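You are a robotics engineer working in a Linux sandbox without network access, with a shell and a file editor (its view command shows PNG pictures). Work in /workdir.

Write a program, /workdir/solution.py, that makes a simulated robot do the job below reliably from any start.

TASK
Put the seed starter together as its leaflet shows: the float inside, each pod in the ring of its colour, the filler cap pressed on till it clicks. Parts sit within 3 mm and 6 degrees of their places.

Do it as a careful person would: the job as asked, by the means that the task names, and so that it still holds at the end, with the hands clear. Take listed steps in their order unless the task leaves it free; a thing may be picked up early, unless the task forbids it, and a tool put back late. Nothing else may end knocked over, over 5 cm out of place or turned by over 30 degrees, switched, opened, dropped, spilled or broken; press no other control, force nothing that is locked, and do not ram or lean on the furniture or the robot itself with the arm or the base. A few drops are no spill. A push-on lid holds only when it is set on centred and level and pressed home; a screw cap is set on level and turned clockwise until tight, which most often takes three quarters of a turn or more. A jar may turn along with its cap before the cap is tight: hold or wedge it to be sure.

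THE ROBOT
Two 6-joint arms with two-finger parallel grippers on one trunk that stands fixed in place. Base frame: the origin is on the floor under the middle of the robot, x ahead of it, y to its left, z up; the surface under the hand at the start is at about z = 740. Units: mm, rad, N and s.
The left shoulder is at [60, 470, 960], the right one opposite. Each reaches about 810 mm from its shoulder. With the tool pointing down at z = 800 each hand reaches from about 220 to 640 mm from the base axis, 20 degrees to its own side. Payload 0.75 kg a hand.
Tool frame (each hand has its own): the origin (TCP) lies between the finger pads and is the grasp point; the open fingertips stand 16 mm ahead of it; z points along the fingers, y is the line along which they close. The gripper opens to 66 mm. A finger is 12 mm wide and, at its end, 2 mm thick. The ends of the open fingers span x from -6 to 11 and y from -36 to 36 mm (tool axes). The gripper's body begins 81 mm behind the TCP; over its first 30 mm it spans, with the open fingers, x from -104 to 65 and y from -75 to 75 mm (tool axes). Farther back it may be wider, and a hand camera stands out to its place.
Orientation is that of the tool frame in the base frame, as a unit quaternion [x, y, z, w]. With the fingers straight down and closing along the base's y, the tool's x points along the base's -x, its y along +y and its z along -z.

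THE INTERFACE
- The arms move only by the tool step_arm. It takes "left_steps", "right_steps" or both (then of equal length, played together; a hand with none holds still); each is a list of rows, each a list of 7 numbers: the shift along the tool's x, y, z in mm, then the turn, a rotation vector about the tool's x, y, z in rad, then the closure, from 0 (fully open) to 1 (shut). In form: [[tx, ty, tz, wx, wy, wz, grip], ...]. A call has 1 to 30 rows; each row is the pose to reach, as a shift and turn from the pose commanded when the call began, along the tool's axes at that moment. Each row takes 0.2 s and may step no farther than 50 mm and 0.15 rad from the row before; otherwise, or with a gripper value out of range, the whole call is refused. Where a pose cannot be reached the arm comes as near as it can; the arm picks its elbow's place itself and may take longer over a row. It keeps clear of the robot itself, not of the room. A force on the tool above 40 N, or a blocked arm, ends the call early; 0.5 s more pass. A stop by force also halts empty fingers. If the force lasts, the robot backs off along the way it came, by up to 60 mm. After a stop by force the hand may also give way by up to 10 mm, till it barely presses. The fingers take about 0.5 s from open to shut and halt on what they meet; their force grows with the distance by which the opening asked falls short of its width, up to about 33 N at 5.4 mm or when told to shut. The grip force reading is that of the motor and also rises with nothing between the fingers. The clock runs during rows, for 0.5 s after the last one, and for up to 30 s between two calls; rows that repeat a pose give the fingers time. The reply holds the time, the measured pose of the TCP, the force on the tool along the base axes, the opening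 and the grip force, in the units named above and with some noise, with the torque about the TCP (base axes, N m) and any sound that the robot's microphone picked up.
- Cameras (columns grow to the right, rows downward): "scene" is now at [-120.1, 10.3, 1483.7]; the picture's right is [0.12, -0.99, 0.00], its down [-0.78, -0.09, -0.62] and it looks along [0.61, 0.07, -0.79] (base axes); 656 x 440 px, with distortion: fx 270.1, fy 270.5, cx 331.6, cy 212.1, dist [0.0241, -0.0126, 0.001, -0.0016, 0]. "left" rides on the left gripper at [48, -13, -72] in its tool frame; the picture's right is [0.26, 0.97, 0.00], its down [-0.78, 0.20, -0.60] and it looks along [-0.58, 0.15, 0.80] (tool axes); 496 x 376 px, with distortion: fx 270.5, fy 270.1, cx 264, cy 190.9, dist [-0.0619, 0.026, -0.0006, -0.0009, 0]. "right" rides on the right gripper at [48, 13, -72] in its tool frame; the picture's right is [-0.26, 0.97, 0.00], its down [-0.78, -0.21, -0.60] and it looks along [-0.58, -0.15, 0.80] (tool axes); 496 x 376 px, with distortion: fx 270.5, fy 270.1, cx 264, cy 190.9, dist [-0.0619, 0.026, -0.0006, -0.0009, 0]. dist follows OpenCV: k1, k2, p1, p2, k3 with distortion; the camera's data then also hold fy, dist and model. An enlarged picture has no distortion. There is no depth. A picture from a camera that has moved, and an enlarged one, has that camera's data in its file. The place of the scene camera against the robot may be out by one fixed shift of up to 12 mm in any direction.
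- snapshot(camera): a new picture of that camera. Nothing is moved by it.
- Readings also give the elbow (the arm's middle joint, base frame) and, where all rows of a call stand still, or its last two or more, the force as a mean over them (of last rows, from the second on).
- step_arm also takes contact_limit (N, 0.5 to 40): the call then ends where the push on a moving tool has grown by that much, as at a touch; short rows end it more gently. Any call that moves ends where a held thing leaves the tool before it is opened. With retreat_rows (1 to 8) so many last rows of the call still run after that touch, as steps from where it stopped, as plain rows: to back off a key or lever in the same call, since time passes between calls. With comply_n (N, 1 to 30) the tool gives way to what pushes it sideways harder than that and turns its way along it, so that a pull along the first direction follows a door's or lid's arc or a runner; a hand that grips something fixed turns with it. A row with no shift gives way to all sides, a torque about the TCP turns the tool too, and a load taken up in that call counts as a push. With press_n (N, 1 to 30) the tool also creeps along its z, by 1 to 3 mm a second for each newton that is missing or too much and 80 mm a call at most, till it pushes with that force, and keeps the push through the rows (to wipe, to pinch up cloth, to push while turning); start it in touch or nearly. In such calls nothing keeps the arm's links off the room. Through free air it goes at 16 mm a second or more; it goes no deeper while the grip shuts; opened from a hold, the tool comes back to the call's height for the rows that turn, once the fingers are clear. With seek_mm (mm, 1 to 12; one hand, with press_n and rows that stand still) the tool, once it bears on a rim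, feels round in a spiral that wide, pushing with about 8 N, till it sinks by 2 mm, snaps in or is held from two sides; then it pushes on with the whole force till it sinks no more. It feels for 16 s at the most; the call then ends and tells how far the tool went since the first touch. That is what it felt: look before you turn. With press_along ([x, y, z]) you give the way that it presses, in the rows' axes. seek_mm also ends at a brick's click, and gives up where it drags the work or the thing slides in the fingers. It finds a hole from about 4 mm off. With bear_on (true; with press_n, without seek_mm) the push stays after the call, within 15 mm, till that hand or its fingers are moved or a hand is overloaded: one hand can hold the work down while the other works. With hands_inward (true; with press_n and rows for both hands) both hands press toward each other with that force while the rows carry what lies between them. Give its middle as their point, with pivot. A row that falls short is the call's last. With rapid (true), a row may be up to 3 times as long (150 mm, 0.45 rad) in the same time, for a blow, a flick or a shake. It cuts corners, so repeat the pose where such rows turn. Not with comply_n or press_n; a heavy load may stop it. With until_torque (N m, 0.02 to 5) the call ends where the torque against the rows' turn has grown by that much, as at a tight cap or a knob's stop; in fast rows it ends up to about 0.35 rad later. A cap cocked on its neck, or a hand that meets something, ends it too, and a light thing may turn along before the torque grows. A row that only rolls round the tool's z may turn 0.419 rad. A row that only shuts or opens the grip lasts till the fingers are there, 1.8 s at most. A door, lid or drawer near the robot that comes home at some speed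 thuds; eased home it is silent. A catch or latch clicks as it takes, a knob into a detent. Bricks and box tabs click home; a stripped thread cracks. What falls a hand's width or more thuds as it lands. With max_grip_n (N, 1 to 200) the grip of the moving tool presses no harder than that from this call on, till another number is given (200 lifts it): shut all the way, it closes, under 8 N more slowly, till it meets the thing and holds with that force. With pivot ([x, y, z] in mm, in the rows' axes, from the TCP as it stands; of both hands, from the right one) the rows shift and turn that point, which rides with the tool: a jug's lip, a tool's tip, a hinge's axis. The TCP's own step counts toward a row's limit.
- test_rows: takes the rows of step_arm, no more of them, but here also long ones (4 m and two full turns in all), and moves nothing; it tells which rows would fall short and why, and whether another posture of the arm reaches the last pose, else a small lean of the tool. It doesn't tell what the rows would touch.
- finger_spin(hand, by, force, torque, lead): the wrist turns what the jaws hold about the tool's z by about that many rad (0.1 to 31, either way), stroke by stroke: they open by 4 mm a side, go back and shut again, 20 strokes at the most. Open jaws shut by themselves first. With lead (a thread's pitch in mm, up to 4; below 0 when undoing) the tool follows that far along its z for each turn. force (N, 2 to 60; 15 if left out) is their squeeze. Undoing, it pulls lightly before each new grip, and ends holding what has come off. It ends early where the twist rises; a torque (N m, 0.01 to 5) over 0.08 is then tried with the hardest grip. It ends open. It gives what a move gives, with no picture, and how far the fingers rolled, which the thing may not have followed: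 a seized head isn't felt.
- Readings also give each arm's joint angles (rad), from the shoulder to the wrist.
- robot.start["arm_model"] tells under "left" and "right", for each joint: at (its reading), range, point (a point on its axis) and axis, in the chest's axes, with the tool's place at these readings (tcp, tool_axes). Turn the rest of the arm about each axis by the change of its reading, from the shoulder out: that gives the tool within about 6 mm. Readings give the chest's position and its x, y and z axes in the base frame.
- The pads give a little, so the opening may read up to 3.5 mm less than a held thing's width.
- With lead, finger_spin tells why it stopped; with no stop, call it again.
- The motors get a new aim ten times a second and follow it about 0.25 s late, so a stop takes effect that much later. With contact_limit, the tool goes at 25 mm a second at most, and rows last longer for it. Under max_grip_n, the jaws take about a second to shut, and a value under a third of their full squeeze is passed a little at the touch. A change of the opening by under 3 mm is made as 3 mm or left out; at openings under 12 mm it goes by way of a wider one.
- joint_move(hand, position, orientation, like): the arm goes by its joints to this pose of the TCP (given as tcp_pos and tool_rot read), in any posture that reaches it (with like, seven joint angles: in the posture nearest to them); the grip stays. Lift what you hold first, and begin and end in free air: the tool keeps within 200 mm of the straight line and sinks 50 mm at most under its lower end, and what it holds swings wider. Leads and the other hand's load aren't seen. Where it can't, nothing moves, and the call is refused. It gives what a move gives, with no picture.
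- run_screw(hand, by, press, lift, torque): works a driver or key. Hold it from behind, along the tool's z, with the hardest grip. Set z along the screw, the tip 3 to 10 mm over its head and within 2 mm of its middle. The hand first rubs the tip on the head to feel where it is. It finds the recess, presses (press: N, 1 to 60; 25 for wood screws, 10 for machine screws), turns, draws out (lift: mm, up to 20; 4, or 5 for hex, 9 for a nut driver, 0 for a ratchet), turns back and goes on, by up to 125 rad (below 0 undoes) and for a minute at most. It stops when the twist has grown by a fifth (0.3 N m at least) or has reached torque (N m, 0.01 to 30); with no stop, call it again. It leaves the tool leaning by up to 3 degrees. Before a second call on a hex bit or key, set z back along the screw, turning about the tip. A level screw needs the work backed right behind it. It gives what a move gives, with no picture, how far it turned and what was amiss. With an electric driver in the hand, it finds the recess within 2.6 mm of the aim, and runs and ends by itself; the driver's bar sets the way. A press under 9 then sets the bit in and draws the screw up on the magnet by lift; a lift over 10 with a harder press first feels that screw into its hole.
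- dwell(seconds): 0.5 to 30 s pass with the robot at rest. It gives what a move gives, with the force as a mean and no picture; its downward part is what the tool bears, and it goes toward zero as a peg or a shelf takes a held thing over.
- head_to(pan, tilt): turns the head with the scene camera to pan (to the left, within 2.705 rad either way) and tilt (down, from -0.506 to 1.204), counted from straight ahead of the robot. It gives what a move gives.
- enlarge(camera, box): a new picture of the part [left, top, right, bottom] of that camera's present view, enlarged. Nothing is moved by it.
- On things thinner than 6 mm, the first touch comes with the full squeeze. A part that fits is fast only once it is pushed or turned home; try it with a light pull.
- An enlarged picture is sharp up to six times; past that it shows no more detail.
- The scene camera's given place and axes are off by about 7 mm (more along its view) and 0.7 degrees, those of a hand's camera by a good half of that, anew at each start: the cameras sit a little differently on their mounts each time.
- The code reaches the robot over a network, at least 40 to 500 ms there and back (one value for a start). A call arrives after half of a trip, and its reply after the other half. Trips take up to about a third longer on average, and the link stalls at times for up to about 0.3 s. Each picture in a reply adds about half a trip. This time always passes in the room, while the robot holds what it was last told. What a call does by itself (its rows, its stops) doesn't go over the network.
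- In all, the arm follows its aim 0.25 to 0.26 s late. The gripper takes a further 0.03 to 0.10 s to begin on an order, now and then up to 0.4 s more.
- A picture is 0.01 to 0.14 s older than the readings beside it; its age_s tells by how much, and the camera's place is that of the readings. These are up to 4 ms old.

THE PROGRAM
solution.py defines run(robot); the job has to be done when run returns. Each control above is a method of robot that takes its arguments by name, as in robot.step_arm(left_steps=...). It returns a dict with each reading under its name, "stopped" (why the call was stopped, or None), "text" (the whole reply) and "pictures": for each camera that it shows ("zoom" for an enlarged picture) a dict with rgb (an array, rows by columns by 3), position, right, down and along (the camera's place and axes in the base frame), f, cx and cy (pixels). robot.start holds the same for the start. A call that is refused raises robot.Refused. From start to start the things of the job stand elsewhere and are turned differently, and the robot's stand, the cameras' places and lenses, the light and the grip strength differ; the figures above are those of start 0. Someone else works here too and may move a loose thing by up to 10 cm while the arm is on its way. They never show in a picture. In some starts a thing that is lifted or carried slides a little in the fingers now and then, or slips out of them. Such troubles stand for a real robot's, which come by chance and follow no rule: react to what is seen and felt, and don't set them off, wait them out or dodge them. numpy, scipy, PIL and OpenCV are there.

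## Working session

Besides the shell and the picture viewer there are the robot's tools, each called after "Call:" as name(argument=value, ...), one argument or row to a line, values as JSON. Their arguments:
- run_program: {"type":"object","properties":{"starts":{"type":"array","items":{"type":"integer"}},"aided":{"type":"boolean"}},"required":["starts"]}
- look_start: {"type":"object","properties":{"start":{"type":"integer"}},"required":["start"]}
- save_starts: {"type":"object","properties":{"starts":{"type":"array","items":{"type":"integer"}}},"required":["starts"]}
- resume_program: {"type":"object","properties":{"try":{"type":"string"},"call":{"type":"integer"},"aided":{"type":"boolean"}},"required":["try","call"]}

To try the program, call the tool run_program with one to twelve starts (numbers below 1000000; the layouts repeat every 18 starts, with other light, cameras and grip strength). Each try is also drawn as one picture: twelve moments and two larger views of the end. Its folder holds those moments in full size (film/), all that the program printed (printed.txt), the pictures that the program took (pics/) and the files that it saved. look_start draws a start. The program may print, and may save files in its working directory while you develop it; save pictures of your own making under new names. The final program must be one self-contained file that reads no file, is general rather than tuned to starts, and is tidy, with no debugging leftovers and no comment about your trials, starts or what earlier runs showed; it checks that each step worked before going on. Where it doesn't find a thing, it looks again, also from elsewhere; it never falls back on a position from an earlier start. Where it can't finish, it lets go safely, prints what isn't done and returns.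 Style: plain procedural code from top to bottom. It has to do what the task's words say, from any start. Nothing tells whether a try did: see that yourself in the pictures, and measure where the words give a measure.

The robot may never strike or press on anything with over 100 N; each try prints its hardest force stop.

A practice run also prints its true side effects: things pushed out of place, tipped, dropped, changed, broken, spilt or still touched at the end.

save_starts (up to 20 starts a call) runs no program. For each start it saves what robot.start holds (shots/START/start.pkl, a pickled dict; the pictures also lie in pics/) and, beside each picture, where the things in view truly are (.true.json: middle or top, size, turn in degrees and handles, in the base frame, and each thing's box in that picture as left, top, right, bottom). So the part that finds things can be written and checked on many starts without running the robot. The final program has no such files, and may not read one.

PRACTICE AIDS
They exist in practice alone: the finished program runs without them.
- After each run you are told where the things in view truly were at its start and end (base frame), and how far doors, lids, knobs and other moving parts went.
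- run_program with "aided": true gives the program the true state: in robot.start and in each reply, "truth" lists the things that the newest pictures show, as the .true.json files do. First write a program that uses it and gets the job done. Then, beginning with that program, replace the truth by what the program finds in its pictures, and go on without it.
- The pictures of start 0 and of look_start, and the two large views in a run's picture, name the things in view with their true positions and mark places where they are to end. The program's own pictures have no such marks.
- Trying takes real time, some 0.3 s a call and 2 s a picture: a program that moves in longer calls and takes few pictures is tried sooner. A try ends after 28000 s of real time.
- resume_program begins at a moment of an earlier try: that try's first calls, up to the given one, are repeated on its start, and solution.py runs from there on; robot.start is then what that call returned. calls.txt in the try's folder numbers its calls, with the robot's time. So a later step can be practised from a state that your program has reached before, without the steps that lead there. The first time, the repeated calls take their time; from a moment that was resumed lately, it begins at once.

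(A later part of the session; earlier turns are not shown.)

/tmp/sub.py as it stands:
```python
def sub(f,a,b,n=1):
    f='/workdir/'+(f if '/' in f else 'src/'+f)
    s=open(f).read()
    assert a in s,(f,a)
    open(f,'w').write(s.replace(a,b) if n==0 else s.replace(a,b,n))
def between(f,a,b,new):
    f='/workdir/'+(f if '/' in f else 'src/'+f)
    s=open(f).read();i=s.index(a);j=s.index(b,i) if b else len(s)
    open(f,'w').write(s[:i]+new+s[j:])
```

```bash
cd /workdir && grep -n '"cap"' solution.py && sed -n '/^def places/,/^def /p' solution.py && sed -n 1250,1375p solution.py
```

```text
738:    if kind == "cap":
755:    "cap": [(0, 0, 20, 20, 20, 0, 18)],
905:KIT = [("tank", None), ("deck", None), ("lamp", None), ("tray", None), ("post", None), ("float", None), ("cap", None),
907:ROUND = ("float", "cap", "pod", "dome")
951:    elif kind == "cap" and deck["on"]:
1709:    "cap": [way((0, 0, 9.5), 40, 18, ANY_SIDE, (0, 15)), way((0, 0, 10), 40, 18, ANY_SIDE, (20, 120))],
1848:    "cap": dict(depth=11, entry=11, probe=2, leeway=[0.9, 0.9, 2.5, 2.5, 2.5, 3], tip=(0, 0, 0), push=2),
1980:    if kind != "cap":
1983:    if kind == "cap" and not arm["clicked"] and misfit(thing, base["T"] @ spot)[0] < 3:
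1991:    if not arm["clicked"] if kind == "cap" else aside > 3 or height > 2.8 or turn > 5.5:
2170:ORDER = ("float", "deck", "cap", "pod", "dome", "post", "lamp")
def places(thing):
    """The free places of a part in the seed starter: (the thing that takes it, its pose there)."""
    kind, tank, deck, post = thing["kind"], one("tank"), one("deck"), one("post")
    spots = []
    if kind in ("float", "deck", "post"):
        spots = [(tank, {"float": (40, -100, 8), "deck": (0, 0, 77), "post": (104, 0, 40)}[kind])]
    elif kind == "cap" and deck["on"]:
        spots = [(deck, (-36, -100, 6.3))]
    elif kind == "pod" and deck["on"]:
        spots = [(deck, (x, y, -39.6)) for (x, y), colour in zip(RINGS, deck["colour"]) if colour == thing["colour"]]
    elif kind == "dome":
        spots = [(pod, (0, 0, 59)) for pod in known() if pod["kind"] == "pod" and pod["on"]]
    elif kind == "lamp" and post["on"]:
        spots = [(post, (-104, 0, 180))]
    spots = [(base, base["T"] @ pose(spot)) for base, spot in spots]
    taken = [other["T"][:3, 3] for other in known(thing) if other["kind"] == kind]
    return [(base, T) for base, T in spots if all(norm(T[:3, 3] - p) > 20 for p in taken)]


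def distance(points, things):
    found = fallen if thing["fallen"] else found
    if found:
        thing["T"] = found["T"]
    return bool(found)


def best_attitude(view, thing, tilts, search):
    """The best fit of a fallen part in a close picture, tried from the given tilts off its supposed attitude."""
    kind = thing["kind"]
    middle = pose(middle_of(kind, pose()))
    swings = [tilt * rz(turn)[0] for tilt in np.radians(tilts) for turn in EIGHT_WAYS if kind in ROUND]
    best = fit_thing(view, thing, thing["T"], FALLEN, search)
    if best["share"] < 0.85:
        tilted = [fit_thing(view, thing, thing["T"] @ middle @ pose(R=rot(swing)) @ inv(middle), FALLEN[1], search)
                  for swing in swings]
        best = max([best, *[found for found in tilted if weight_of(found) > 1.15 * weight_of(best)]], key=weight_of)
    return best


def examine(robot, thing):
    """Looks closely at how a fallen part lies."""
    view = zoom(robot, middle_of(thing["kind"], thing["T"]), 300)
    found = best_attitude(view, thing, (25, 50, 90, 130, 170), 6)
    if found["good"] and found["count"] > 40:
        thing["T"] = found["T"]


def forget(thing):
    """Takes it that a thing is no longer where it was."""
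    thing.update(last=thing["T"][:3, 3], before=thing["before"] or SCENE["overview"], T=None, on=None, searches=0,
                 disproved=[], shape=shape_of(thing["kind"], thing["colour"]))


def disprove(thing):
    """Takes it that a thing was seen wrongly, so that it is not found in the same pose again for a while."""
    thing.update(disproved=[*thing["disproved"][-2:], thing["T"]], T=None, misses=0)


def first_survey(robot, pan):
    """Finds the tank and the deck, levels the scene camera by them, and then finds the rest."""
    for thing in THINGS:
        thing["T"] = None
    take_in(robot.head_to(pan=pan, tilt=0.85))
    SCENE.update(whole=make_view(robot.snapshot(camera="scene")["pictures"]["scene"]), fix=pose())
    view = overview(robot)
    if not (seek(view, one("tank")) and seek(view, one("deck"))):
        raise Setback("the tank or the deck is not seen")
    level_scene(robot, known())
    view["T"] = SCENE["fix"] @ view["T"]
    read_rings(view)
    SCENE["overview"] = view
    for thing in THINGS:
        if thing["T"] is None:
            seek(view, thing)


def move_along(things, motion):
    for thing in things:
        thing["T"] = motion @ thing["T"]


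def refit_assembly(view, search, margin):
    """Finds the tank, with what is in it, near its last place. It counts as moved if that fits better by a margin."""
    parts, T = assembly(), one("tank")["T"]
    group, others = shapes(parts, T), shapes(known(*parts))
    found = still = fit(view, group, T, [0.3, 0.3, 0.1, 0.05, 0.05, 0.1], others, spreads=(1,))
    if still["share"] < 0.8:
        moved = fit_from_afar(view, group, T, [10, 10, 0.3, 0.1, 0.1, 4], others, search)
        found = moved if weight_of(moved) > margin * weight_of(still) else still
    if found["share"] > 0.35:
        move_along(parts, found["T"] @ inv(T))
    return found["share"] > 0.35


def seek_assembly(view):
    """Looks all over the table for the tank with what is in it."""
    parts, frame = assembly(), one("tank")["T"]
    group = shapes(parts, frame)
    whole = dict(one("tank"), shape=joined(group), before=SCENE["overview"])
    for part in parts:
        part["T"] = None
    found = seek(view, whole)
    for part, (_, T) in zip(parts, group):
        part["T"] = whole["T"] @ T
    return found


def in_hands():
    return [ARM[hand]["held"] for hand in HANDS if ARM[hand]["held"]]


def check_domes(robot):
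    """Looks closely at whether the domes still sit on their pods. One that has jumped up may perch beside its seat."""
    view = zoom(robot, one("tank")["T"][:3, 3] + (0, 0, 100), 440)
    for dome in assembly():
        if dome["kind"] == "dome":
            middle = middle_of("dome", dome["T"])
            found = fit_thing(view, dome, dome["T"], [2, 2, 0.7, 1, 1, 1])
            if found["share"] < 0.8:
                found = max([found, *[fit_thing(view, dome, T, FALLEN[1]) for T in askew_at(dome["T"])]], key=weight_of)
            aside = norm(np.cross(middle_of("dome", found["T"]) - middle, unit(middle - view["T"][:3, 3])))
            if found["good"] and aside > 6:
                forget(dome)
                dome.update(T=found["T"], fallen=True)


def survey(robot):
    """Checks that everything is where it was, and looks for what is not."""
    view = overview(robot)
    if not refit_assembly(view, 15, 1.05) and not seek_assembly(view):
        raise Setback("the tank is not seen")
    for thing in assembly()[1:]:
        if len(load_of(thing)) == 1 and not (thing["kind"] == "float" and one("deck")["on"]):
            found = fit_thing(view, thing, thing["T"], [1, 1, 0.5, 0.5, 0.5, 1])
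            dome = thing["kind"] == "dome"
            if found["share"] < (0.25 if dome else 0.4) and found["visible"] > 20 \
                    or dome and milkiness(view, thing, thing["T"]) < 0.4:
                forget(thing)
    for thing in known(*assembly(), *in_hands()):
        found = fit_thing(view, thing, thing["T"], [2, 2, 0.5, 0.5, 0.5, 1])
        if found["good"]:
            thing["T"] = found["T"]
        elif found["visible"] > 14 and found["share"] < 0.85 * SEEN[thing["kind"]]:
            forget(thing)
    SCENE["overview"] = view
    for thing in THINGS:
```

```bash
cd /workdir && ls src dev /tmp/sub.py /tmp/src_037 2>&1; cat dev/build.sh; sed -n 200,228p solution.py; grep -n 'clicked\|"handled"\|handled=' src/*
```

```text
/tmp/sub.py

/tmp/src_037:
10_geom.py
20_arm.py
30_vision.py
40_parts.py
50_views.py
60_world.py
70_moves.py
80_job.py

dev:
base.py
base2.py
brief.sh
build.sh
drops.py
e1.py
e2.py
e3.py
e4.py
e5.py
ends.py
firsts.py
h_drop.py
holds.py
hooks.py
kin.py
lib.py
mont.py
relook.py
resume.py
resurvey.py
show.py
util.py
zoomshow.py

src:
10_geom.py
20_arm.py
30_vision.py
40_parts.py
50_views.py
60_world.py
70_moves.py
80_job.py
#!/bin/bash
# build.sh [python line]  -> development build ; build.sh final -> clean build
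cd /workdir
if [ "$1" = final ]; then cat src/*.py | grep -v '#D$' > solution.py; else (cat src/*.py dev/hooks.py; echo "$1") > solution.py; fi
python3 -m py_compile solution.py && rm -rf __pycache__
    effect = effect_of_errors(hand)
    most = np.sqrt((np.diag(effect @ ARM[hand]["spread"] @ effect.T) / DEGREES ** 2).reshape(2, 3).max(axis=1))
    return np.repeat(np.minimum((0.8, 0.3) + way_unseen(hand) * np.array([0.03, 0.008]),
                                np.hypot(most, (2.2, 0.6)).clip(0, (9, 3.5))), 3)


def strain(hand, T):
    """How awkward a true tool pose is for the arm; from 1 on it is not used."""
    q, stretch = joints(hand, T)
    return max((stretch - 500) / 94, (0.6 - q[4]) / 0.42, (q[4] - 1.6) / 0.45, (0.25 - q[1]) / 0.23,
               (q[1] - 0.9) / 0.28, (q[2] - 2.3) / 0.6, abs(q[3]) - 0.4, (abs(q[5]) - 1.5) / 1.3,
               (abs(q[0]) - 1.3) / 0.4, 0)


def take_in(reply):
    """Keeps the readings of a reply. After a stop, which either hand may cause, the commanded poses are unknown."""
    for hand in HANDS:
        arm = ARM[hand]
        arm["stopped"] = arm["stopped"] or reply["stopped"] or "out of reach" in reply["text"] and "out of reach"
        arm["clicked"] |= "snap" in reply["text"] or "click" in reply["text"]
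        arm["angles"] = reply[hand + "_joint angles"]
        arm["q"] = np.delete(arm["angles"], 2) * ([-1, 1, 1, -1, 1, -1] if hand == "left" else 1)
        arm["read"] = pose(reply[hand + "_tcp_pos"], forward(hand, arm["q"])[:3, :3])
        arm["gap"] = reply[hand + "_finger_gap"]
        arm["force"] = np.array(reply[hand + "_contact_force"])
        if arm["held"]:
            arm["held"]["T"] = tool(hand) @ arm["hold"]


src/20_arm.py:130:        arm["clicked"] |= "snap" in reply["text"] or "click" in reply["text"]
src/60_world.py:271:    if kind == "tray" and not any(pod["handled"] for pod in THINGS if pod["kind"] == "pod"):
src/60_world.py:342:    for base, place in places(thing) if thing["handled"] else []:
src/60_world.py:349:    doubtful = not found or thing["handled"] and (found["share"] < 0.8 or found["count"] < 20)
src/70_moves.py:179:    if thing["kind"] in ROUND and thing["handled"] and thing["before"] and found["share"] < 0.75:
src/80_job.py:104:    thing["handled"] = True
src/80_job.py:299:    arm.update(clicked=False, carried=arm["hold"])
src/80_job.py:307:    if kind == "cap" and not arm["clicked"] and misfit(thing, base["T"] @ spot)[0] < 3:
src/80_job.py:309:        thing["T"] = base["T"] @ spot if arm["clicked"] else thing["T"]
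src/80_job.py:316:    if not arm["clicked"] if kind == "cap" else aside > 3 or height > 2.8 or turn > 5.5:
src/80_job.py:332:        if not arm["clicked"]:
src/80_job.py:334:            note("press", force, difference(tool(hand), touch) / DEGREES, arm["force"], arm["clicked"])  #D
src/80_job.py:551:                         held=None, clicked=False, stopped=True, ready=False,
src/80_job.py:553:    THINGS[:] = [dict(kind=kind, colour=colour, shape=shape_of(kind, colour), T=None, on=None, handled=False,
```

```bash
cd /workdir && sed -n 1700,1967p solution.py
```

```text
    return dict(point=point, width=width, open=width + spare, sides=sides, leans=range(leans[0], leans[1] + 1, 5),
                force=force)


# The ways to take each part, the best first. The steep ones are for a part that has fallen over.
WAYS = {
    "tank": [way((-80.5, 0, 70), 9, 25, (-90, 90), (0, 35)), way((108, 0, 62), 47, 16, (0,), (0, 15))],
    "float": [way((0, 0, 82), 12, 22, ANY_SIDE, (0, 30)), way((0, 0, 50), 12, 22, ANY_SIDE, (35, 120))],
    "deck": [way((0, 0, 15), 13, 21, (-90, 90), (0, 25)), way((0, 0, 17), 13, 21, (-90, 90), (30, 45))],
    "cap": [way((0, 0, 9.5), 40, 18, ANY_SIDE, (0, 15)), way((0, 0, 10), 40, 18, ANY_SIDE, (20, 120))],
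    "pod": [way((0, 0, 55.5), 44, 14, ANY_SIDE, (0, 40), 14), way((0, 0, 52), 44, 18, ANY_SIDE, (45, 120), 14),
            way((0, 0, 18), 32, 22, ANY_SIDE, (60, 150), 14)],
    "dome": [way((0, 0, 11), 43, 14, ANY_SIDE, (0, 30), 9), way((0, 0, 12), 43, 16, ANY_SIDE, (35, 180), 9)],
    "post": [way((0, 0, height), width, 22, sides, leans) for width, sides in ((22, (0, 180)), (16, (-90, 90)))
             for height, leans in ((145, (20, 45)), (120, (40, 130)), (50, (70, 130)), (100, (-120, -60)))],
    "lamp": [way((50, 0, 11), 28, 20, (0,), (0, 30)), way((68, 0, 11), 28, 20, (0, 180), (0, 50)),
             way((58, 0, 14), 28, 20, (0,), (35, 50)), way((48, 0, 16), 28, 20, (0,), (35, 45))],
}
# Where the fingertips come down on the lamp if it lies too far off to be taken.
RAKES = {"lamp": [way((-5, y, 36), 0, 16, ANY_SIDE, leans) for leans in ((20, 40), (45, 55)) for y in (0, -95, 95)]}


def grasp_of(how, side, lean):
    """The tool's pose in a part's frame."""
    R = rz(np.radians(side)) @ ry(-np.radians(lean)) @ np.diag([-1, 1, -1])
    return pose(how["point"], R) @ pose(-PINCH)


def open_hand(how):
    """Points of the hand as it opens for a part, but for the very tips, which may go near the ground."""
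    return np.minimum(hand_points(how["open"]), (np.inf, np.inf, 7))


def merit(hand, T, lift, points, things):
    """How good a tool pose is to come to, to leave and to lift from; below 0 it will not do."""
    effort = max(strain(hand, P) for P in (T, T @ pose((0, 0, -BACK)), shifted(T, (0, 0, lift))))
    if effort >= 1:
        return 10 * (0.99 - effort)
    room = min(clearance(points, T @ pose((0, 0, -back)), things) for back in (0, 25))
    return min(room - 2, 8) * (1 - 0.7 * effort ** 2) if room > 2 else room - 3


def plan(thing, place, start=None, ways=WAYS):
    """The best way to take a thing to a place, or None: the hand, the way, the tool's pose on the thing, and the
    thing's pose, for which a turn counts that leaves its looks the same."""
    kind, others, start = thing["kind"], known(thing), thing["T"] if start is None else start
    lifts = (0, 0) if kind == "tank" else (35, SEATS[kind]["depth"] + 25)
    options = []
    for how in ways[kind]:
        points = open_hand(how)
        for hand, lean in product(HANDS, how["leans"]):
            grasps = [grasp_of(how, side, lean) for side in how["sides"]]
            taking = np.array([merit(hand, start @ grasp, lifts[0], points, others) for grasp in grasps])
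            if taking.max() < 0:
                continue
            leaving = np.array([merit(hand, place @ grasp, lifts[1], points, others) for grasp in grasps])
            alike = kind in ROUND or kind == "post" and thing["fallen"]
            a, b = (taking.argmax(), leaving.argmax()) if alike else [np.minimum(taking, leaving).argmax()] * 2
            if min(taking[a], leaving[b]) > 0:
                options.append((min(taking[a], leaving[b]) * (1 - abs(lean) / 200) + 0.1 * (taking[a] + leaving[b]),
                                dict(hand=hand, how=how, grasp=grasps[b], start=start @ grasps[a] @ inv(grasps[b]))))
        if options:
            return ranked(options)[0]
    return None


def still_holds(hand):
    width = ARM[hand]["how"]["width"]
    return ARM[hand]["gap"] > width - max(4.5, 0.2 * width)


def approach(robot, thing, hand, how, grasp, start):
    """Brings the open fingers to a thing, looking at it on the way."""
    thing["T"] = start
    ARM[hand].update(how=how, grip=1 - how["open"] / 66)
    travel(robot, hand, thing["T"] @ grasp @ pose((0, 0, -BACK)))
    look_at(robot, hand, thing)
    if merit(hand, thing["T"] @ grasp, 0, open_hand(how), known(thing)) < -4:
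        raise Setback(f"the {name_of(thing)} has to be taken in another way")
    glide(robot, hand, thing["T"] @ grasp @ pose((0, 0, -25)))
    look_at(robot, hand, thing)
    settle(robot, hand, thing["T"] @ grasp @ pose((0, 0, -25)), PINCH, [2.5, 2.5, 5, 2, 2, 2], 3)
    glide(robot, hand, thing["T"] @ grasp, 10)
    for _ in range(3):
        look_at(robot, hand, thing)
        way_left = norm(difference(thing["T"] @ grasp, tool(hand))[:3])
        settle(robot, hand, thing["T"] @ grasp, PINCH, [1.5, 1.5, 1.3, 1.5, 1.5, 1.5], 5)
        if way_left < 6:
            break
    thing["handled"] = True


def take(robot, thing, hand, how, grasp, start, goal=None):
    """Goes to a thing and shuts the fingers on it."""
    arm = ARM[hand]
    approach(robot, thing, hand, how, grasp, start)
    set_jaws(robot, hand, 0, how["force"])
    if not still_holds(hand) or arm["gap"] > how["width"] + 4:
        raise Setback(f"the fingers missed the {name_of(thing)}")
    thing["before"] = thing["before"] if thing["fallen"] else None
    if thing["kind"] == "post":  # the pads turn it square to themselves
        thing["T"] = thing["T"] @ pose(R=rz(yaw_of(inv(thing["T"]) @ tool(hand) @ inv(grasp))))
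    hold = inv(tool(hand)) @ thing["T"]
    arm.update(held=thing, hold=shifted(hold, (0, -apply(hold, how["point"])[1], 0)), goal=goal, origin=thing["T"],
               tries=0)


def lift(robot, hand, height):
    """Lifts the held thing straight up, and checks that it came along."""
    glide(robot, hand, shifted(tool(hand), (0, 0, height)), 12)
    if not still_holds(hand):
        raise Setback(f"the {name_of(ARM[hand]['held'])} slipped out of the fingers")


def release(robot, hand):
    """Opens the fingers and draws the hand back."""
    arm = ARM[hand]
    arm["held"]["fallen"] = lean_of(arm["held"]["T"]) > 0.5
    arm["held"] = None
    set_jaws(robot, hand, min(arm["gap"] + 16, 66))
    glide(robot, hand, tool(hand) @ pose((0, 0, -BACK)), 15)


# ---------------------------------------------------------------- setting a part in its place


def misfit(thing, place):
    """How far the leading point of a part is from its place: sideways and upward in mm, and turned in degrees."""
    tip, relative = pose(SEATS[thing["kind"]]["tip"]), inv(place) @ thing["T"]
    step = difference(relative @ tip, tip)
    return norm(step[:2]), step[2], np.degrees(lean_of(relative) if thing["kind"] in ROUND else norm(step[3:]))


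def height_over(thing, place):
    return misfit(thing, place)[1]


def aim(hand, place, height):
    """The tool's pose that holds its part at a height over a place."""
    return shifted(place, (0, 0, height)) @ inv(ARM[hand]["hold"])


# For each part: how high over its seat it may first touch something, where it begins to enter, and to where it is
# lowered to tell whether it does; how finely it is lined up (3 x mm, 3 x degrees), the point that leads, and how hard
# it is pushed home (N).
SEATS = {
    "float": dict(depth=16, entry=16, probe=7, leeway=[1.0, 1.0, 2.5, 1.5, 1.5, 3], tip=(0, 0, 0), push=3),
    "deck": dict(depth=31, entry=8, probe=0, leeway=[0.9, 0.9, 2.5, 0.8, 0.8, 0.35], tip=(0, 0, 0), push=5),
    "cap": dict(depth=11, entry=11, probe=2, leeway=[0.9, 0.9, 2.5, 2.5, 2.5, 3], tip=(0, 0, 0), push=2),
    "pod": dict(depth=46, entry=46, probe=33, leeway=[2.0, 2.0, 3.0, 2.5, 2.5, 3], tip=(0, 0, 10), push=3),
    "dome": dict(depth=18, entry=8, probe=0, leeway=[1.0, 1.0, 2.5, 2.5, 2.5, 3], tip=(0, 0, 0), push=3),
    "post": dict(depth=37, entry=37, probe=25, leeway=[0.9, 0.9, 2.5, 0.8, 0.8, 1.5], tip=(0, 0, 0), push=2),
    "lamp": dict(depth=26, entry=26, probe=20, leeway=[0.8, 0.8, 2.5, 1.0, 1.0, 1.0], tip=(104, 0, 0), push=3),
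}


def check_swing(hand):
    """Gives up a hold in which a part has swung too far, so that it is taken anew."""
    arm = ARM[hand]
    swing = norm(difference(arm["hold"], arm["carried"])[3:])
    if arm["held"]["kind"] != "post" and swing > np.radians(7):
        arm["goal"] = None
        raise Setback(f"the {name_of(arm['held'])} has swung in the fingers")


def line_up(robot, hand, base, spot):
    """Brings the held part to just over its entry, till the cameras show it in line with its seat."""
    arm = ARM[hand]
    seat = SEATS[arm["held"]["kind"]]
    height, leeway = seat["entry"] + 5, np.array(seat["leeway"])
    for attempt in range(6):
        check_swing(hand)
        goal, tip = aim(hand, base["T"] @ spot, height), apply(arm["hold"], seat["tip"])
        if norm(difference(goal, tool(hand)) / DEGREES) > 5:
            glide(robot, hand, goal, 10)
        settle(robot, hand, goal, tip, leeway, 5)
        observe(robot, hand, arm["held"], base)
        miss = difference(aim(hand, base["T"] @ spot, height) @ pose(tip), tool(hand) @ pose(tip)) / DEGREES
        if max(norm(miss[:2]) / leeway[0], *np.abs(miss[2:] / leeway[2:])) < (1.4 if attempt < 3 else 2.5):
            return
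    raise Setback(f"the {name_of(arm['held'])} cannot be lined up with its seat")


def wiggle(robot, hand, place, radius, push):
    """Rubs the held part round on what it rests on, pressing lightly."""
    arm = ARM[hand]
    height = max(height_over(arm["held"], place) - 1, 0)
    turns = np.linspace(0, 4 * np.pi, 18)
    sizes = radius * np.minimum(1, np.minimum(turns + 0.5, 4 * np.pi - turns) / 2)
    path = [joints(hand, shifted(aim(hand, place, height), (r * np.cos(a), r * np.sin(a), 0)))[0]
            for a, r in zip(turns, sizes)]
    follow(robot, hand, path, push, apply(arm["hold"], SEATS[arm["held"]["kind"]]["tip"]))


def best_turn(hand, place, turns):
    """A place for the held part, turned so that the hand has the most room there: (merit, place)."""
    thing = ARM[hand]["held"]
    kind, points = thing["kind"], open_hand(ARM[hand]["how"])
    turned = [place @ pose(R=rz(turn)) for turn in np.radians(turns)]
    merits = [merit(hand, aim(hand, T, 0), SEATS[kind]["depth"] + 25, points, known(thing)) for T in turned]
    return max(zip(merits, turned), key=lambda option: option[0] - 0.2 * norm(difference(option[1], place)[3:]))


def come_over(robot, hand, base, spot):
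    """Carries the held part over its seat, and sees how it lies in the hand. Gives the spot, turned to suit that."""
    arm = ARM[hand]
    thing, kind = arm["held"], arm["held"]["kind"]
    height = SEATS[kind]["depth"] + (60 if kind == "post" else 25)
    if kind in ("post", "lamp"):
        place = base["T"] @ spot
        busy = np.vstack([skin(kind), apply(inv(arm["hold"]), open_hand(arm["how"]))])
        busy = np.vstack([apply(place, busy) + (0, 0, rise) for rise in (0, 30, 60)])
        watch(robot, OTHER[hand], apply(place, np.add(SEATS[kind]["tip"], (0, 0, SEATS[kind]["entry"]))), busy)
    travel(robot, hand, aim(hand, base["T"] @ spot, height))
    observe(robot, hand, thing, base)
    if merit(hand, aim(hand, base["T"] @ spot, 0), SEATS[kind]["depth"], open_hand(arm["how"]), known(thing)) < -2:
        value, place = best_turn(hand, base["T"] @ spot, ALIKE.get(kind, [0]))
        if value < -2:
            arm["goal"] = None
            raise Setback(f"the {name_of(thing)} lies badly in the hand")
        spot = inv(base["T"]) @ place
        travel(robot, hand, aim(hand, place, height))
        observe(robot, hand, thing, base)
    return spot


def enter(robot, hand, base, spot):
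    """Lowers the held part through the mouth of its seat. Where it catches, it is rubbed round and tried anew."""
    thing = ARM[hand]["held"]
    kind = thing["kind"]
    entry, depth = SEATS[kind]["entry"], SEATS[kind]["depth"]
    if depth > entry + 5:
        glide(robot, hand, aim(hand, base["T"] @ spot, depth + 4), 10)
    for offset in ((0, 0), (0, 0), (0, 1.5), (0, -1.5), (1.5, 0), (-1.5, 0)):
        near = spot @ pose((*offset, 0))
        line_up(robot, hand, base, near)
        glide(robot, hand, aim(hand, base["T"] @ near, SEATS[kind]["probe"]), 4, push=0)
        if kind != "lamp" and height_over(thing, base["T"] @ spot) > max(entry - 5, 4):
            wiggle(robot, hand, base["T"] @ spot, 2.5, 4)
        if not parked(OTHER[hand]):
            observe(robot, hand, thing, base)
        aside, height, _ = misfit(thing, base["T"] @ spot)
        if height < entry - (2.5 if kind == "lamp" else 4) and aside < 6:
            return
        lift(robot, hand, entry + 7 - height)
    raise Setback(f"the {name_of(thing)} does not go in")


def lower_home(robot, hand, base, spot):
    """Lowers the held part to the bottom of its seat, till the cameras show it there."""
    arm = ARM[hand]
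    thing, seat = arm["held"], SEATS[arm["held"]["kind"]]
    short = 2 if thing["kind"] == "pod" else 0  # a pod sinks the rest by itself, and the fingertips stay off the deck
    glide(robot, hand, aim(hand, base["T"] @ spot, short), 7, push=0 if short else seat["push"],
          tip=apply(arm["hold"], seat["tip"]))
    for attempt in range(3):
        observe(robot, hand, thing, base)
        aside, height, _ = misfit(thing, base["T"] @ spot)
        if aside < 3.5 and height < dict(cap=9, pod=4.5).get(thing["kind"], 2.5):
            break
        check_swing(hand)
        if attempt == 2 and (aside > 4 or height > 6):
            raise Setback(f"the {name_of(thing)} does not go home")
        wiggle(robot, hand, base["T"] @ spot, 2, seat["push"] + 2)
    follow(robot, hand, [arm["q"]] * 2, 0)


def put_in(robot, hand):
```

```bash
cd /workdir && sed -n 2013,2170p solution.py; sed -n 1375,1400p solution.py
```

```text
def free_spots(thing, attitude, near, keep_out=None):
    """Poses for a thing on the table, in sight, with room all round and off the given points; the nearest first."""
    body, others = skin(thing["kind"]), known(thing)
    for middle in sorted(product(range(360, 660, 20), range(-460, 480, 20)), key=lambda xy: norm(xy - near[:2])):
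        spot = shifted(attitude, np.r_[middle - middle_of(thing["kind"], attitude)[:2], 0])
        points = apply(spot, body)
        if distance(points, others) > 28 and points[:, 0].min() > 260 and np.abs(points[:, 1]).max() < 530 \
                and hidden(SCENE["whole"], thing, spot) < 0.2 \
                and (keep_out is None or distance(keep_out, [dict(thing, T=spot)]) > 45):
            yield spot


def on_table(kind, R):
    """The attitude of a thing that is turned by R and touches the table."""
    return pose((0, 0, TABLE - (skin(kind) @ R[2]).min()), R)


def set_down(robot, hand, place):
    """Sets the held thing on the table."""
    travel(robot, hand, aim(hand, place, 30))
    check_hold(hand, locate(robot, hand))
    glide(robot, hand, aim(hand, place, 6), 10)
    settle(robot, hand, aim(hand, place, 6), PINCH, [3, 3, 2, 2, 2, 9], 3)
    glide(robot, hand, aim(hand, place, -1), 5, push=0)
    ARM[hand]["held"]["T"] = place
    release(robot, hand)


def put_back(robot, hand):
    """Sets the held part on the table near where it was taken from: upright, or else as it lay."""
    thing, origin = ARM[hand]["held"], ARM[hand]["origin"]
    kind = thing["kind"]
    thing["shape"] = shape_of(kind, thing["colour"])
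    for R in (rz(yaw_of(origin)), origin[:3, :3], thing["T"][:3, :3]):
        turns = ANY_SIDE if kind == "post" and R[2, 2] > 0.99 else ALIKE.get(kind, [0])
        for spot in islice(free_spots(thing, on_table(kind, R), middle_of(kind, origin)), 0, None, 3):
            value, place = best_turn(hand, spot, turns)
            if value > 0:
                return set_down(robot, hand, place)
    raise Setback(f"there is no room to put the {name_of(thing)} back")


def carry(robot, thing, place, planned):
    take(robot, thing, **planned)
    lift(robot, planned["hand"], 30)
    set_down(robot, planned["hand"], place)


def rake(robot, thing):
    """Draws a flat part toward the nearer shoulder, under the fingertips. Tells whether it could."""
    middle = middle_of(thing["kind"], thing["T"])
    inward = unit(min((shoulder - middle for shoulder in SHOULDER.values()), key=norm))
    for spot in islice(free_spots(thing, pose((0, 0, TABLE), rz(yaw_of(thing["T"]))), middle + 90 * inward), 0, 12, 3):
        planned = plan(thing, spot, ways=RAKES)
        if planned:
            hand = planned["hand"]
            approach(robot, thing, **planned)
            for T in (thing["T"], spot):
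                glide(robot, hand, shifted(T @ planned["grasp"], (0, 0, -7)), 6, push=7, tip=PINCH)
            thing["T"] = spot
            glide(robot, hand, shifted(tool(hand), (0, 0, 50)), 12)
            return True
    return False


def set_aside(robot, thing, keep_out):
    """Stands a thing on a free spot of the table, off the given points."""
    attitude = pose((0, 0, TABLE), rz(yaw_of(thing["T"])))
    for spot in islice(free_spots(thing, attitude, thing["T"][:3, 3], keep_out), 0, 100, 5):
        planned = plan(thing, spot)
        if planned:
            return carry(robot, thing, spot, planned)
    raise Setback(f"there is no room to set the {name_of(thing)} aside")


def make_ready(robot, thing, place):
    """Moves a part that cannot go straight to its place. It is stood where it is better reached, or else laid
    crosswise before a shoulder, so that it can be stood up next. Failing that, what hems it in is set aside.
    Tells whether anything could be done."""
    kind = thing["kind"]
    shoulders = sorted(SHOULDER.values(), key=lambda shoulder: norm(shoulder - thing["T"][:3, 3]))
    for upright, shoulder in product((False,) if kind == "post" else (True, False), shoulders):
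        handy = shoulder * (0, 0.75, 0) + (470, 0, 0)
        crosswise = lying(kind, TABLE, np.arctan2(*(shoulder - handy)[1::-1]) + np.array([1.4, -1.4]))
        for attitude in [pose((0, 0, TABLE), rz(yaw_of(place)))] if upright else crosswise:
            for spot in islice(free_spots(thing, attitude, handy), 0, 40 if lean_of(attitude) < 3 else 0, 10):
                onward = place if upright or kind == "post" else pose((*spot[:2, 3], TABLE))
                planned = plan(thing, spot)
                if planned and plan(thing, onward, spot):
                    carry(robot, thing, spot, planned)
                    return True
    body = apply(thing["T"], skin(kind))
    for other in known(thing, *assembly()):
        if thing["fallen"] and other["kind"] in ROUND and distance(body, [other]) < 30:
            set_aside(robot, other, body)
            return True
    return kind in RAKES and rake(robot, thing)


WORKPLACE = pose((310, 14, TABLE))  # where both arms reach all of the tank


def draw_tank_near(robot):
    """Slides the tank to the workplace, or first takes a part out of its way."""
    tank = one("tank")
    step = difference(WORKPLACE, tank["T"])
    swept = np.vstack([apply(nudged(tank["T"], step * s), skin("tank")) for s in np.linspace(0, 1, 12)])
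    for thing in known(*assembly()):
        if thing["kind"] in ROUND and distance(swept, [thing]) < 14:
            return set_aside(robot, thing, swept)
    planned = plan(tank, WORKPLACE)
    if not planned:
        raise Setback("the tank cannot be drawn near")
    hand = planned["hand"]
    take(robot, tank, **planned)
    before, parts = tank["T"], assembly()[1:]
    try:
        glide(robot, hand, shifted(aim(hand, WORKPLACE, 0), (0, 0, 1)), 12, push=0)
        release(robot, hand)
    finally:
        tank["T"] = pose((*tank["T"][:2, 3], before[2, 3]), rz(yaw_of(tank["T"]) - yaw_of(before)) @ before[:3, :3])
        move_along(parts, tank["T"] @ inv(before))


def fit_next(robot, kind):
    """Takes a part of a kind and sets it in its place. A fallen part comes first. So do the far places, as the hand
    leans over the rest."""
    tank, far = one("tank"), SHOULDER["right"][:2]
    for thing in known(*assembly()):
        if thing["kind"] != kind and distance(apply(thing["T"], skin(thing["kind"])) - (0, 0, 20), assembly()) < -2 \
                and thing["T"][2, 3] > TABLE + 60:
            return set_aside(robot, thing, apply(tank["T"], skin("tank")))
    for thing in undone():
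        if thing["kind"] == kind and thing["T"] is None:
            search_by_hand(robot, thing)
        if thing["kind"] == kind and thing["T"] is not None and thing["fallen"]:
            examine(robot, thing)
    options = ranked([(1e3 * thing["fallen"] + norm(place[:2, 3] - far) - norm(thing["T"][:2, 3] - far) / 10,
                       (thing, base, place))
                      for thing in known(*assembly()) if thing["kind"] == kind for base, place in places(thing)])
    for thing, base, place in options:
        planned = plan(thing, place)
        if planned:
            take(robot, thing, goal=(base, inv(base["T"]) @ place), **planned)
            lift(robot, planned["hand"], 35)
            return put_in(robot, planned["hand"])
        if thing["fallen"] and make_ready(robot, thing, place):
            return None
    if options and norm(difference(tank["T"], WORKPLACE) / DEGREES) > 12 and plan(tank, WORKPLACE):
        return draw_tank_near(robot)
    if not any(make_ready(robot, thing, place) for thing, _, place in options if not thing["fallen"]):
        for thing in known(*assembly()):
            if thing["kind"] == kind and (thing["fallen"] or kind in ROUND):
                disprove(thing)
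        raise Setback(f"no {kind} can be taken to its place")


ORDER = ("float", "deck", "cap", "pod", "dome", "post", "lamp")
    for thing in THINGS:
        if thing["T"] is None:
            seek(view, thing)
    if any(thing["kind"] == "dome" for thing in assembly()):
        check_domes(robot)


# ---------------------------------------------------------------- moving clear of things

PINCH = np.array([3.5, 0, 12])  # where the fingertips meet a thing, in the tool's frame


def hand_points(gap):
    """Points all over a gripper, in the tool's frame."""
    along = np.linspace(0, 1, 7)[:, None, None, None]
    points = np.vstack([(piece + along * (piece[:, None] - piece)).reshape(-1, 3) for piece in gripper_pieces(gap)])
    cells = np.round(points / np.where(points[:, 2:] > -40, 4, 12))
    return points[np.unique(np.c_[cells, points[:, 2] > -40], axis=0, return_index=True)[1]]


def clearance(points, T, things):
    """How far points that ride with the tool at T stay from the things, the table and the robot's own plate."""
    points = apply(T, points)
    near = [thing for thing in things if norm(thing["T"][:2, 3] - T[:2, 3]) < (260 if thing["kind"] in ROUND else 400)]
    return min(distance(points, near), points[:, 2].min() - TABLE,
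               np.maximum(points[:, 0] - 175, points[:, 2] - 836).min())
```

```bash
cd /workdir && ls runs/036_start99; grep -h "press\|snap\|click" runs/036_start99/notes.txt runs/036_start100/notes.txt | cut -c1-260 | head -20; cat dev/hooks.py; cat dev/h_drop.py; cat /tmp/sub.py; grep -n "^SCENE\|^ARM\|^THINGS" src/*; sed -n 120,132p src/20_arm.py; sed -n 288,338p src/80_job.py; sed -n '/^def shape_of/,/^def /p' solution.py
```

```text
calls.txt
film.png
log.pkl
notes.txt
printed.txt
solution.py
views.pkl
[176 265s] !! step_arm None (heard: snap)
[153 176s] !! step_arm None (heard: snap)
[153 176s] press 8 [-0.1 -1.8 -2.5 -0.2 -0.0 0.2] [-1.3 -1.5 15.1] True


# ---- development hooks
import pickle, time, traceback
np.set_printoptions(suppress=True, precision=2, linewidth=220)
DEV = dict(log=[], clock=0.0, t0=time.time(), n=0)


def short(x):
    if isinstance(x, (float, np.floating)):
        return f"{x:.2f}"
    if isinstance(x, np.ndarray):
        return "[" + " ".join(f"{v:.1f}" for v in x.ravel()) + "]"
    if isinstance(x, (list, tuple)):
        return "(" + " ".join(str(short(v)) for v in x) + ")"
    return x


def note(*a):
    print(f"[{len(DEV['log'])} {DEV['clock']:.0f}s]", *[short(x) for x in a], flush=True, file=DEV["file"])


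def keep_picture(view, hand=None):
    """Remembers the state beside a picture, so that it can be drawn afterwards."""
    call = max(k for k, (n, a, r) in enumerate(DEV["log"]) if a.get("camera") == (hand or "scene"))
    DEV["views"][call] = dict(T=tool(hand) @ ARM[hand]["mount"] if hand else view["T"], hand=hand,
                              things=[(t["kind"], t["colour"], t["T"].copy(), t["shape"]) for t in known()],
                              arm={h: dict(ARM[h], held=bool(ARM[h]["held"]), goal=None, backdrop=0) for h in HANDS})


class Logged:
    def __init__(self, robot):
        self.robot, self.start, self.Refused = robot, robot.start, robot.Refused

    def __getattr__(self, name):
        def call(**k):
            r = getattr(self.robot, name)(**k)
            DEV["clock"] = r.get("clock", DEV["clock"])
            DEV["log"].append((name, k, dict(r, pictures={c: {a: b for a, b in p.items() if a != "rgb"} for c, p in r["pictures"].items()})))
            if name not in ("snapshot", "enlarge"):
                ex = [x for x in r["text"].split("\n") if not x.startswith(("clock", "left_", "right_", "chest", "head", "left joints", "right joints", "stops so"))]
                if ex or r["stopped"]:
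                    note("!!", name, r["stopped"], ex)
            return r
        return call


_undone = undone


def undone():
    limit = DEV.get("limit", {})
    return [t for t in _undone() if sum(1 for o in THINGS if o["kind"] == t["kind"] and o["on"]) < limit.get(t["kind"], 9)]


_survey = survey


def survey(robot, *a, **k):
    result = _survey(robot, *a, **k)
    DEV.setdefault("states", {})[DEV.get("base", 0) + len(DEV["log"])] = pickle.dumps(dict(
        things=[dict(t, shape=None) for t in THINGS if 0] or [(t["kind"], t["colour"], t["T"], [o is t["on"] for o in THINGS],
                 {a: b for a, b in t.items() if a not in ("kind", "colour", "T", "on", "shape", "before")} | dict(before=None)) for t in THINGS],
        arm={h: dict(ARM[h], backdrop=0, held=None, goal=None) for h in HANDS},
        scene=dict(SCENE, overview=None, whole=dict(SCENE["whole"], image=SCENE["whole"]["image"].shape, maps={}))))
    note("state", DEV.get("base", 0) + len(DEV["log"]))
    return result


def resume(base, text):
    import base64
    global begin, first_survey
    state = pickle.loads(base64.b64decode(text))
    DEV["base"] = base

    def begin(robot):
        ARM.update(state["arm"])
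        SCENE.update(state["scene"])
        SCENE["whole"]["image"] = np.zeros(SCENE["whole"]["image"], np.float32)
        take_in(robot.start)

    def first_survey(robot):
        THINGS[:] = [dict(rest, kind=k, colour=c, T=T, on=None, shape=shape_of(k, c, any(on))) for k, c, T, on, rest in state["things"]]
        for t, s in zip(THINGS, state["things"]):
            t["on"] = THINGS[s[3].index(True)] if any(s[3]) else None


_shape_of = shape_of


def shape_of(*a, **k):
    shape = _shape_of(*a, **k)
    shape[0]["args"] = a, k
    return shape


def _remember(name):
    plain = globals()[name]

    def wrapped(robot, hand, *things):
        index = lambda t: next((i for i, o in enumerate(THINGS) if o is t), None)
        DEV.setdefault("looks", []).append(pickle.dumps(dict(name=name, call=len(DEV["log"]), hand=hand, args=[index(t) for t in things],
            things=[dict(t, before=None, shape=t["shape"][0]["args"], on=index(t["on"])) for t in THINGS],
            arm={h: dict(ARM[h], backdrop=0, held=index(ARM[h]["held"]), goal=ARM[h].get("goal") and (index(ARM[h]["goal"][0]), ARM[h]["goal"][1])) for h in HANDS},
            scene=dict(SCENE, overview=None, whole=dict(SCENE["whole"], image=SCENE["whole"]["image"].shape, maps={})))))
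        return plain(robot, hand, *things)
    globals()[name] = wrapped


_remember("observe"), _remember("look_at")
_run = run


def run(robot):
    DEV.update(log=[], views={}, t0=time.time(), file=open("notes.txt", "w") if not DEV.get("replay") else None)
    c0 = time.process_time()
    try:
        _run(Logged(robot))
    except Exception:
        print(traceback.format_exc())
    note("real", time.time() - DEV["t0"], "cpu", time.process_time() - c0)
    DEV.get("replay") or pickle.dump((dict(robot.start, pictures={}), DEV["log"]), open("log.pkl", "wb"))
    DEV.get("replay") or pickle.dump(dict(DEV["views"], moves=DEV.get("moves"), states=DEV.get("states"), looks=DEV.get("looks")), open("views.pkl", "wb"))
DEV["rng"] = None
DEV["dropped"] = []
_play = play


def play(robot, hand, commands, **options):
    arm = ARM[hand]
    thing = arm["held"]
    if DEV["rng"] is None:
        DEV["rng"] = np.random.default_rng(int(abs(robot.start["left_tcp_pos"][0]) * 10) + DEV.get("seed", 0))
    if thing and DEV.get("travelling") and len(commands) > 8 and not any(thing is t for t in DEV["dropped"]) and thing["kind"] != "tank":
        DEV["dropped"].append(thing)
        if DEV["rng"].random() < DEV["drop"].get(thing["kind"], 0):
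            r = int(DEV["rng"].integers(2, 8))
            rows = [[*map(float, (inv(arm["command"]) @ T)[:3, 3]), *map(float, rotvec((inv(arm["command"]) @ T)[:3, :3])),
                     1.0 if k < r else 1 - min(arm["gap"] + 6, 66) / 66] for k, T in enumerate(commands[:r + 3])]
            try:
                take_in(robot.step_arm(**{hand + "_steps": rows}))
            except robot.Refused:
                return _play(robot, hand, commands, **options)
            take_in(robot.step_arm(**{hand + "_steps": [[0, 0, 0, 0, 0, 0, 1.0]]}))
            note("DROPPED", name_of(thing), r, tool(hand)[:3, 3], arm["gap"])
            arm["stopped"] = True
            raise Setback("dropped on purpose")
    return _play(robot, hand, commands, **options)


_travel = travel


def travel(*a):
    DEV["travelling"] = True
    try:
        _travel(*a)
    finally:
        DEV["travelling"] = False


_next = next_step


def next_step(robot):
    key = len(undone())
    DEV["idle"] = DEV.get("idle", 0) + 1 if DEV.get("key") == key else 0
    DEV["key"] = key
    if DEV["idle"] > 11:
        kind = undone()[0]["kind"]
        limit = DEV.setdefault("limit", {})
        note("GIVEN UP", kind)
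        for k in [kind] + dict(pod=["dome"], post=["lamp"], deck=["cap", "pod", "dome"]).get(kind, []):
            limit[k] = 0 if kind == "deck" else limit.get(k, 6 if k in ("pod", "dome") else 1) - 1
        return
    _next(robot)


_print = print


def print(*a, **k):
    if "file" in k or not str(a[0]).startswith("Setback"):
        _print(*a, **k)
def sub(f,a,b,n=1):
    f='/workdir/'+(f if '/' in f else 'src/'+f)
    s=open(f).read()
    assert a in s,(f,a)
    open(f,'w').write(s.replace(a,b) if n==0 else s.replace(a,b,n))
def between(f,a,b,new):
    f='/workdir/'+(f if '/' in f else 'src/'+f)
    s=open(f).read();i=s.index(a);j=s.index(b,i) if b else len(s)
    open(f,'w').write(s[:i]+new+s[j:])
src/20_arm.py:16:ARM = {}
src/50_views.py:4:SCENE = {}
src/60_world.py:4:THINGS = []
    return max((stretch - 500) / 94, (0.6 - q[4]) / 0.42, (q[4] - 1.6) / 0.45, (0.25 - q[1]) / 0.23,
               (q[1] - 0.9) / 0.28, (q[2] - 2.3) / 0.6, abs(q[3]) - 0.4, (abs(q[5]) - 1.5) / 1.3,
               (abs(q[0]) - 1.3) / 0.4, 0)


def take_in(reply):
    """Keeps the readings of a reply. After a stop, which either hand may cause, the commanded poses are unknown."""
    for hand in HANDS:
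        arm = ARM[hand]
        arm["stopped"] = arm["stopped"] or reply["stopped"] or "out of reach" in reply["text"] and "out of reach"
        arm["clicked"] |= "snap" in reply["text"] or "click" in reply["text"]
        arm["angles"] = reply[hand + "_joint angles"]
        arm["q"] = np.delete(arm["angles"], 2) * ([-1, 1, 1, -1, 1, -1] if hand == "left" else 1)
    follow(robot, hand, [arm["q"]] * 2, 0)


def put_in(robot, hand):
    """Sets the held part in its place, lets go, and checks that it sits there."""
    arm = ARM[hand]
    thing, kind, (base, spot) = arm["held"], arm["held"]["kind"], arm["goal"]
    arm["tries"] += 1
    thing["shape"] = shape_of(kind, thing["colour"], seated=kind == "dome")
    spot = come_over(robot, hand, base, spot)
    thing["shape"] = shape_of(kind, thing["colour"], seated=kind in ("dome", "post"))
    arm.update(clicked=False, carried=arm["hold"])
    enter(robot, hand, base, spot)
    thing["shape"] = shape_of(kind, thing["colour"], seated=True)
    lower_home(robot, hand, base, spot)
    release(robot, hand)
    if kind != "cap":
        thing["T"] = base["T"] @ spot
    observe(robot, hand, thing, base)
    if kind == "cap" and not arm["clicked"] and misfit(thing, base["T"] @ spot)[0] < 3:
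        press_home(robot, hand, thing)
        thing["T"] = base["T"] @ spot if arm["clicked"] else thing["T"]
        observe(robot, hand, thing, base)
    if kind == "dome":  # it hides the pod, which is better known by its ring now
        base["T"] = min((T for _, T in places(base)), key=lambda T: norm(T[:3, 3] - base["T"][:3, 3]))
    aside, height, turn = misfit(thing, base["T"] @ spot)
    step = difference(inv(base["T"] @ spot) @ thing["T"], pose())
    note("left", aside, height, turn, step / DEGREES)  #D
    if not arm["clicked"] if kind == "cap" else aside > 3 or height > 2.8 or turn > 5.5:
        raise Setback(f"the {name_of(thing)} does not sit right")
    thing["on"] = base
    if kind != "lamp":
        thing["T"] = base["T"] @ spot @ nudged(pose(), step * (1, 1, 0, 0, 0, 1) * (kind != "dome"))


def press_home(robot, hand, cap):
    """Presses on the middle of the cap with shut fingers, harder and harder, till it clicks."""
    arm, tip = ARM[hand], (4.2, 0, 17.7)
    set_jaws(robot, hand, 0, 15)
    touch = pose(apply(cap["T"], (0, 0, 18)), tool(hand)[:3, :3]) @ pose(np.negative(tip))
    glide(robot, hand, shifted(touch, (0, 0, 8)), 10)
    settle(robot, hand, shifted(touch, (0, 0, 8)), tip, [1.5, 1.5, 3, 3, 3, 5], 4)
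    glide(robot, hand, shifted(touch, (0, 0, -2)), 4, push=3, tip=tip)
    for force in (8, 12, 16, 20, 24, 28):
        if not arm["clicked"]:
            follow(robot, hand, [joints(hand, shifted(touch, (0, 0, -2)))[0]] * 2, force, tip)
            note("press", force, difference(tool(hand), touch) / DEGREES, arm["force"], arm["clicked"])  #D
    glide(robot, hand, shifted(touch, (0, 0, 50)), 12)
    set_jaws(robot, hand, 50)


def shape_of(kind, colour=None, seated=False):
    if kind == "tank":
        wall = [(0, 0), (8.5, 0), (8.5, 84.5), (8, 85), (5.5, 85), (5.5, 4), (0, 4)]
        ledge = [(0, 70), (0.1, 70), (0.1, 75.3), (0, 75.3)]
        guide = [(15.2, 4), (19.6, 4), (19.6, 23.6), (15.2, 23.6), (15.2, 4)]
        return [solid(wall, core=(76.5, 136.5), lines={3: ("light", -1), 4: ("faint", 1)}),
                solid([(0, -0.7), (8.5, -0.7), (8.5, 80)], core=(76.5, 136.5), rim="any", hides=False),
                *[solid(ledge, (x, 0, 0), (2.9, 132), lines={2: ("faint", -1)}) for x in (-79, 79)],
                solid(guide, (40, -100, 0), lines={2: ("light", -1), 3: ("light", 1)}),
                block(104, (19.5, 23.5), (0, 74.5), 3, 0.5, lines={4: ("light", -1)}),
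                dark_patch(104, (8.7, 11.5), 74.5)]
    if kind == "deck":
        rings = [solid([(26.4, 6), (21.4, 6)], (x, y, 0.25), lines={0: (c, -1), 1: not seated and (c, 1)}, hides=False)
                 for (x, y), c in zip(RINGS, colour or ["light"] * 6)]
        return [block(0, (80, 140), (0, 6), 6, 0.6, None if seated else "dark"), block(0, (6, 25), (6, 28), 2, 1),
                solid([(12, 6), (15.7, 6), (15.7, 16.6), (12, 16.6), (12, 6)], (-36, -100, 0))] + rings
    if kind == "lamp":
        return [block(0, (25.2, 120), (0, 21), 5.5, 1.8), block(55, (40, 14), (2.5, 21), 5.5, 1.8, "light"),
                solid([(0, 0), (3.7, 0), (5.5, 1.8), (5.5, 10)], core=(19.7, 114.5), rim="any", hides=False),
                solid([(5.5, 10), (5.5, 19.2), (3.7, 21), (0, 21)], core=(19.7, 114.5), rim="light", hides=False),
                block(104, (17.3, 18.2), (0, 26), 5.5, 0.8, "light"), dark_patch(0, (6.1, 100.3), 21),
                dark_patch(104, (5.2, 8.2), 26)]
    if kind == "tray":
        return [block(0, (60.3, 130.3), (0, 24), 10, 0.8, lines={4: ("any", -1)})]
    if kind == "post":  # at its socket, the edges of its foot are lost among those of the socket
        shaft = [(0, 0), (0.3, 0), (0.3, 179.9), (0.2, 180), (0, 180)][seated:]
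        tenon = [(0, 180), (1.55, 180), (1.55, 203), (0.05, 206), (0, 206)]
        return [block(0, (8, 11), (0, 180), 0.3, 0.1, lines={3: ("any", 1)}),
                solid(shaft, core=(7.7, 10.7), rim="any", hides=False),
                solid(tenon, core=(3.5, 6.5), rim="any", lines={2: ("any", 1), 3: ("any", 1)})]
    if kind == "pod":  # once it is seated, its outline is lost against the ring
        body = [(0, 0), (14.2, 0), (18.7, 45.6), (22, 45.6), (22, 59),
                (18.2, 59), (18.2, 63), (16.5, 66), (15, 66), (0, 66)]
        return [solid(body, rim=None if seated else colour, lines={8: ("light" if seated else colour, 1)}),
                solid(body, lines={4: ("any", 1), 7: ("any", 1)}, hides=False, fine=True)]
    if kind == "dome":  # the outline of its dark band is lost against a pod
        band = [(0, 0), (21.4, 0), (21.4, 2.7), (0, 2.7)]
        return [solid([(0, 2.7), (21.4, 2.7), (21.4, 21), (14, 30), (0, 30)], rim="pale"),
                solid(band, rim=None if seated else "any", lines={2: ("dark", 1)}, fine=True)]
    if kind == "cap":
        body = [(0, 0), (20.1, 0), (20.1, 15.2), (18.4, 18), (0, 18)]
        return [solid(body, rim="teal"), solid(body, lines={2: ("any", 1), 3: ("any", 1)}, hides=False, fine=True)]
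    return [solid([(0, 0), (12.5, 0), (14, 1.5), (14, 25), (12.8, 26.5), (6, 26.5), (6, 94), (3, 100), (0, 100)],
                  rim="orange")]


# Rough bodies for keeping clear: (x, y, half length in x, in y, corner radius, bottom, top).
BULK = {
    "tank": [(0, 0, 85, 145, 8, 0, 4), (40, -100, 20, 20, 20, 4, 24), (104, 0, 20, 24, 3, 0, 75),
             *[(x, 0, 3, 145, 0, 4, 85) for x in (-82, 82)], *[(0, y, 85, 3, 0, 4, 85) for y in (-142, 142)]],
    "deck": [(0, 0, 80, 140, 6, 0, 6), (0, 0, 6, 25, 2, 6, 28), (-36, -100, 16, 16, 16, 6, 17)],
    "lamp": [(0, 0, 25, 120, 5, 0, 21), (55, 0, 40, 14, 5, 2, 21), (104, 0, 18, 18, 5, 0, 26)],
    "tray": [(0, 0, 60, 130, 10, 0, 24)],
    "post": [(0, 0, 8, 11, 0, 0, 206)],
    "pod": [(0, 0, 15, 15, 15, 0, 77), (0, 0, 18, 18, 18, 25, 64), (0, 0, 22, 22, 22, 46, 59)],
    "dome": [(0, 0, 21.5, 21.5, 21.5, 0, 21), (0, 0, 16, 16, 16, 0, 31)],
    "cap": [(0, 0, 20, 20, 20, 0, 18)],
    "float": [(0, 0, 14, 14, 14, 0, 27), (0, 0, 6, 6, 6, 0, 100)],
}
TOPS = dict(tank=(4, 85), deck=(6,), tray=(24,), lamp=(21,))  # the levels on which a part may land
# How a part may lie after a fall: tipped and rolled (degrees), and how high its origin is then.
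FALLS = dict(pod=[(80, 0, 14)], float=[(96, 0, 16.5)], dome=[(90, 0, 21.4), (180, 0, 30)], cap=[(90, 0, 20)],
             post=[(90, 0, 8), (90, 90, 11)])


def finger_edges(gap):
```

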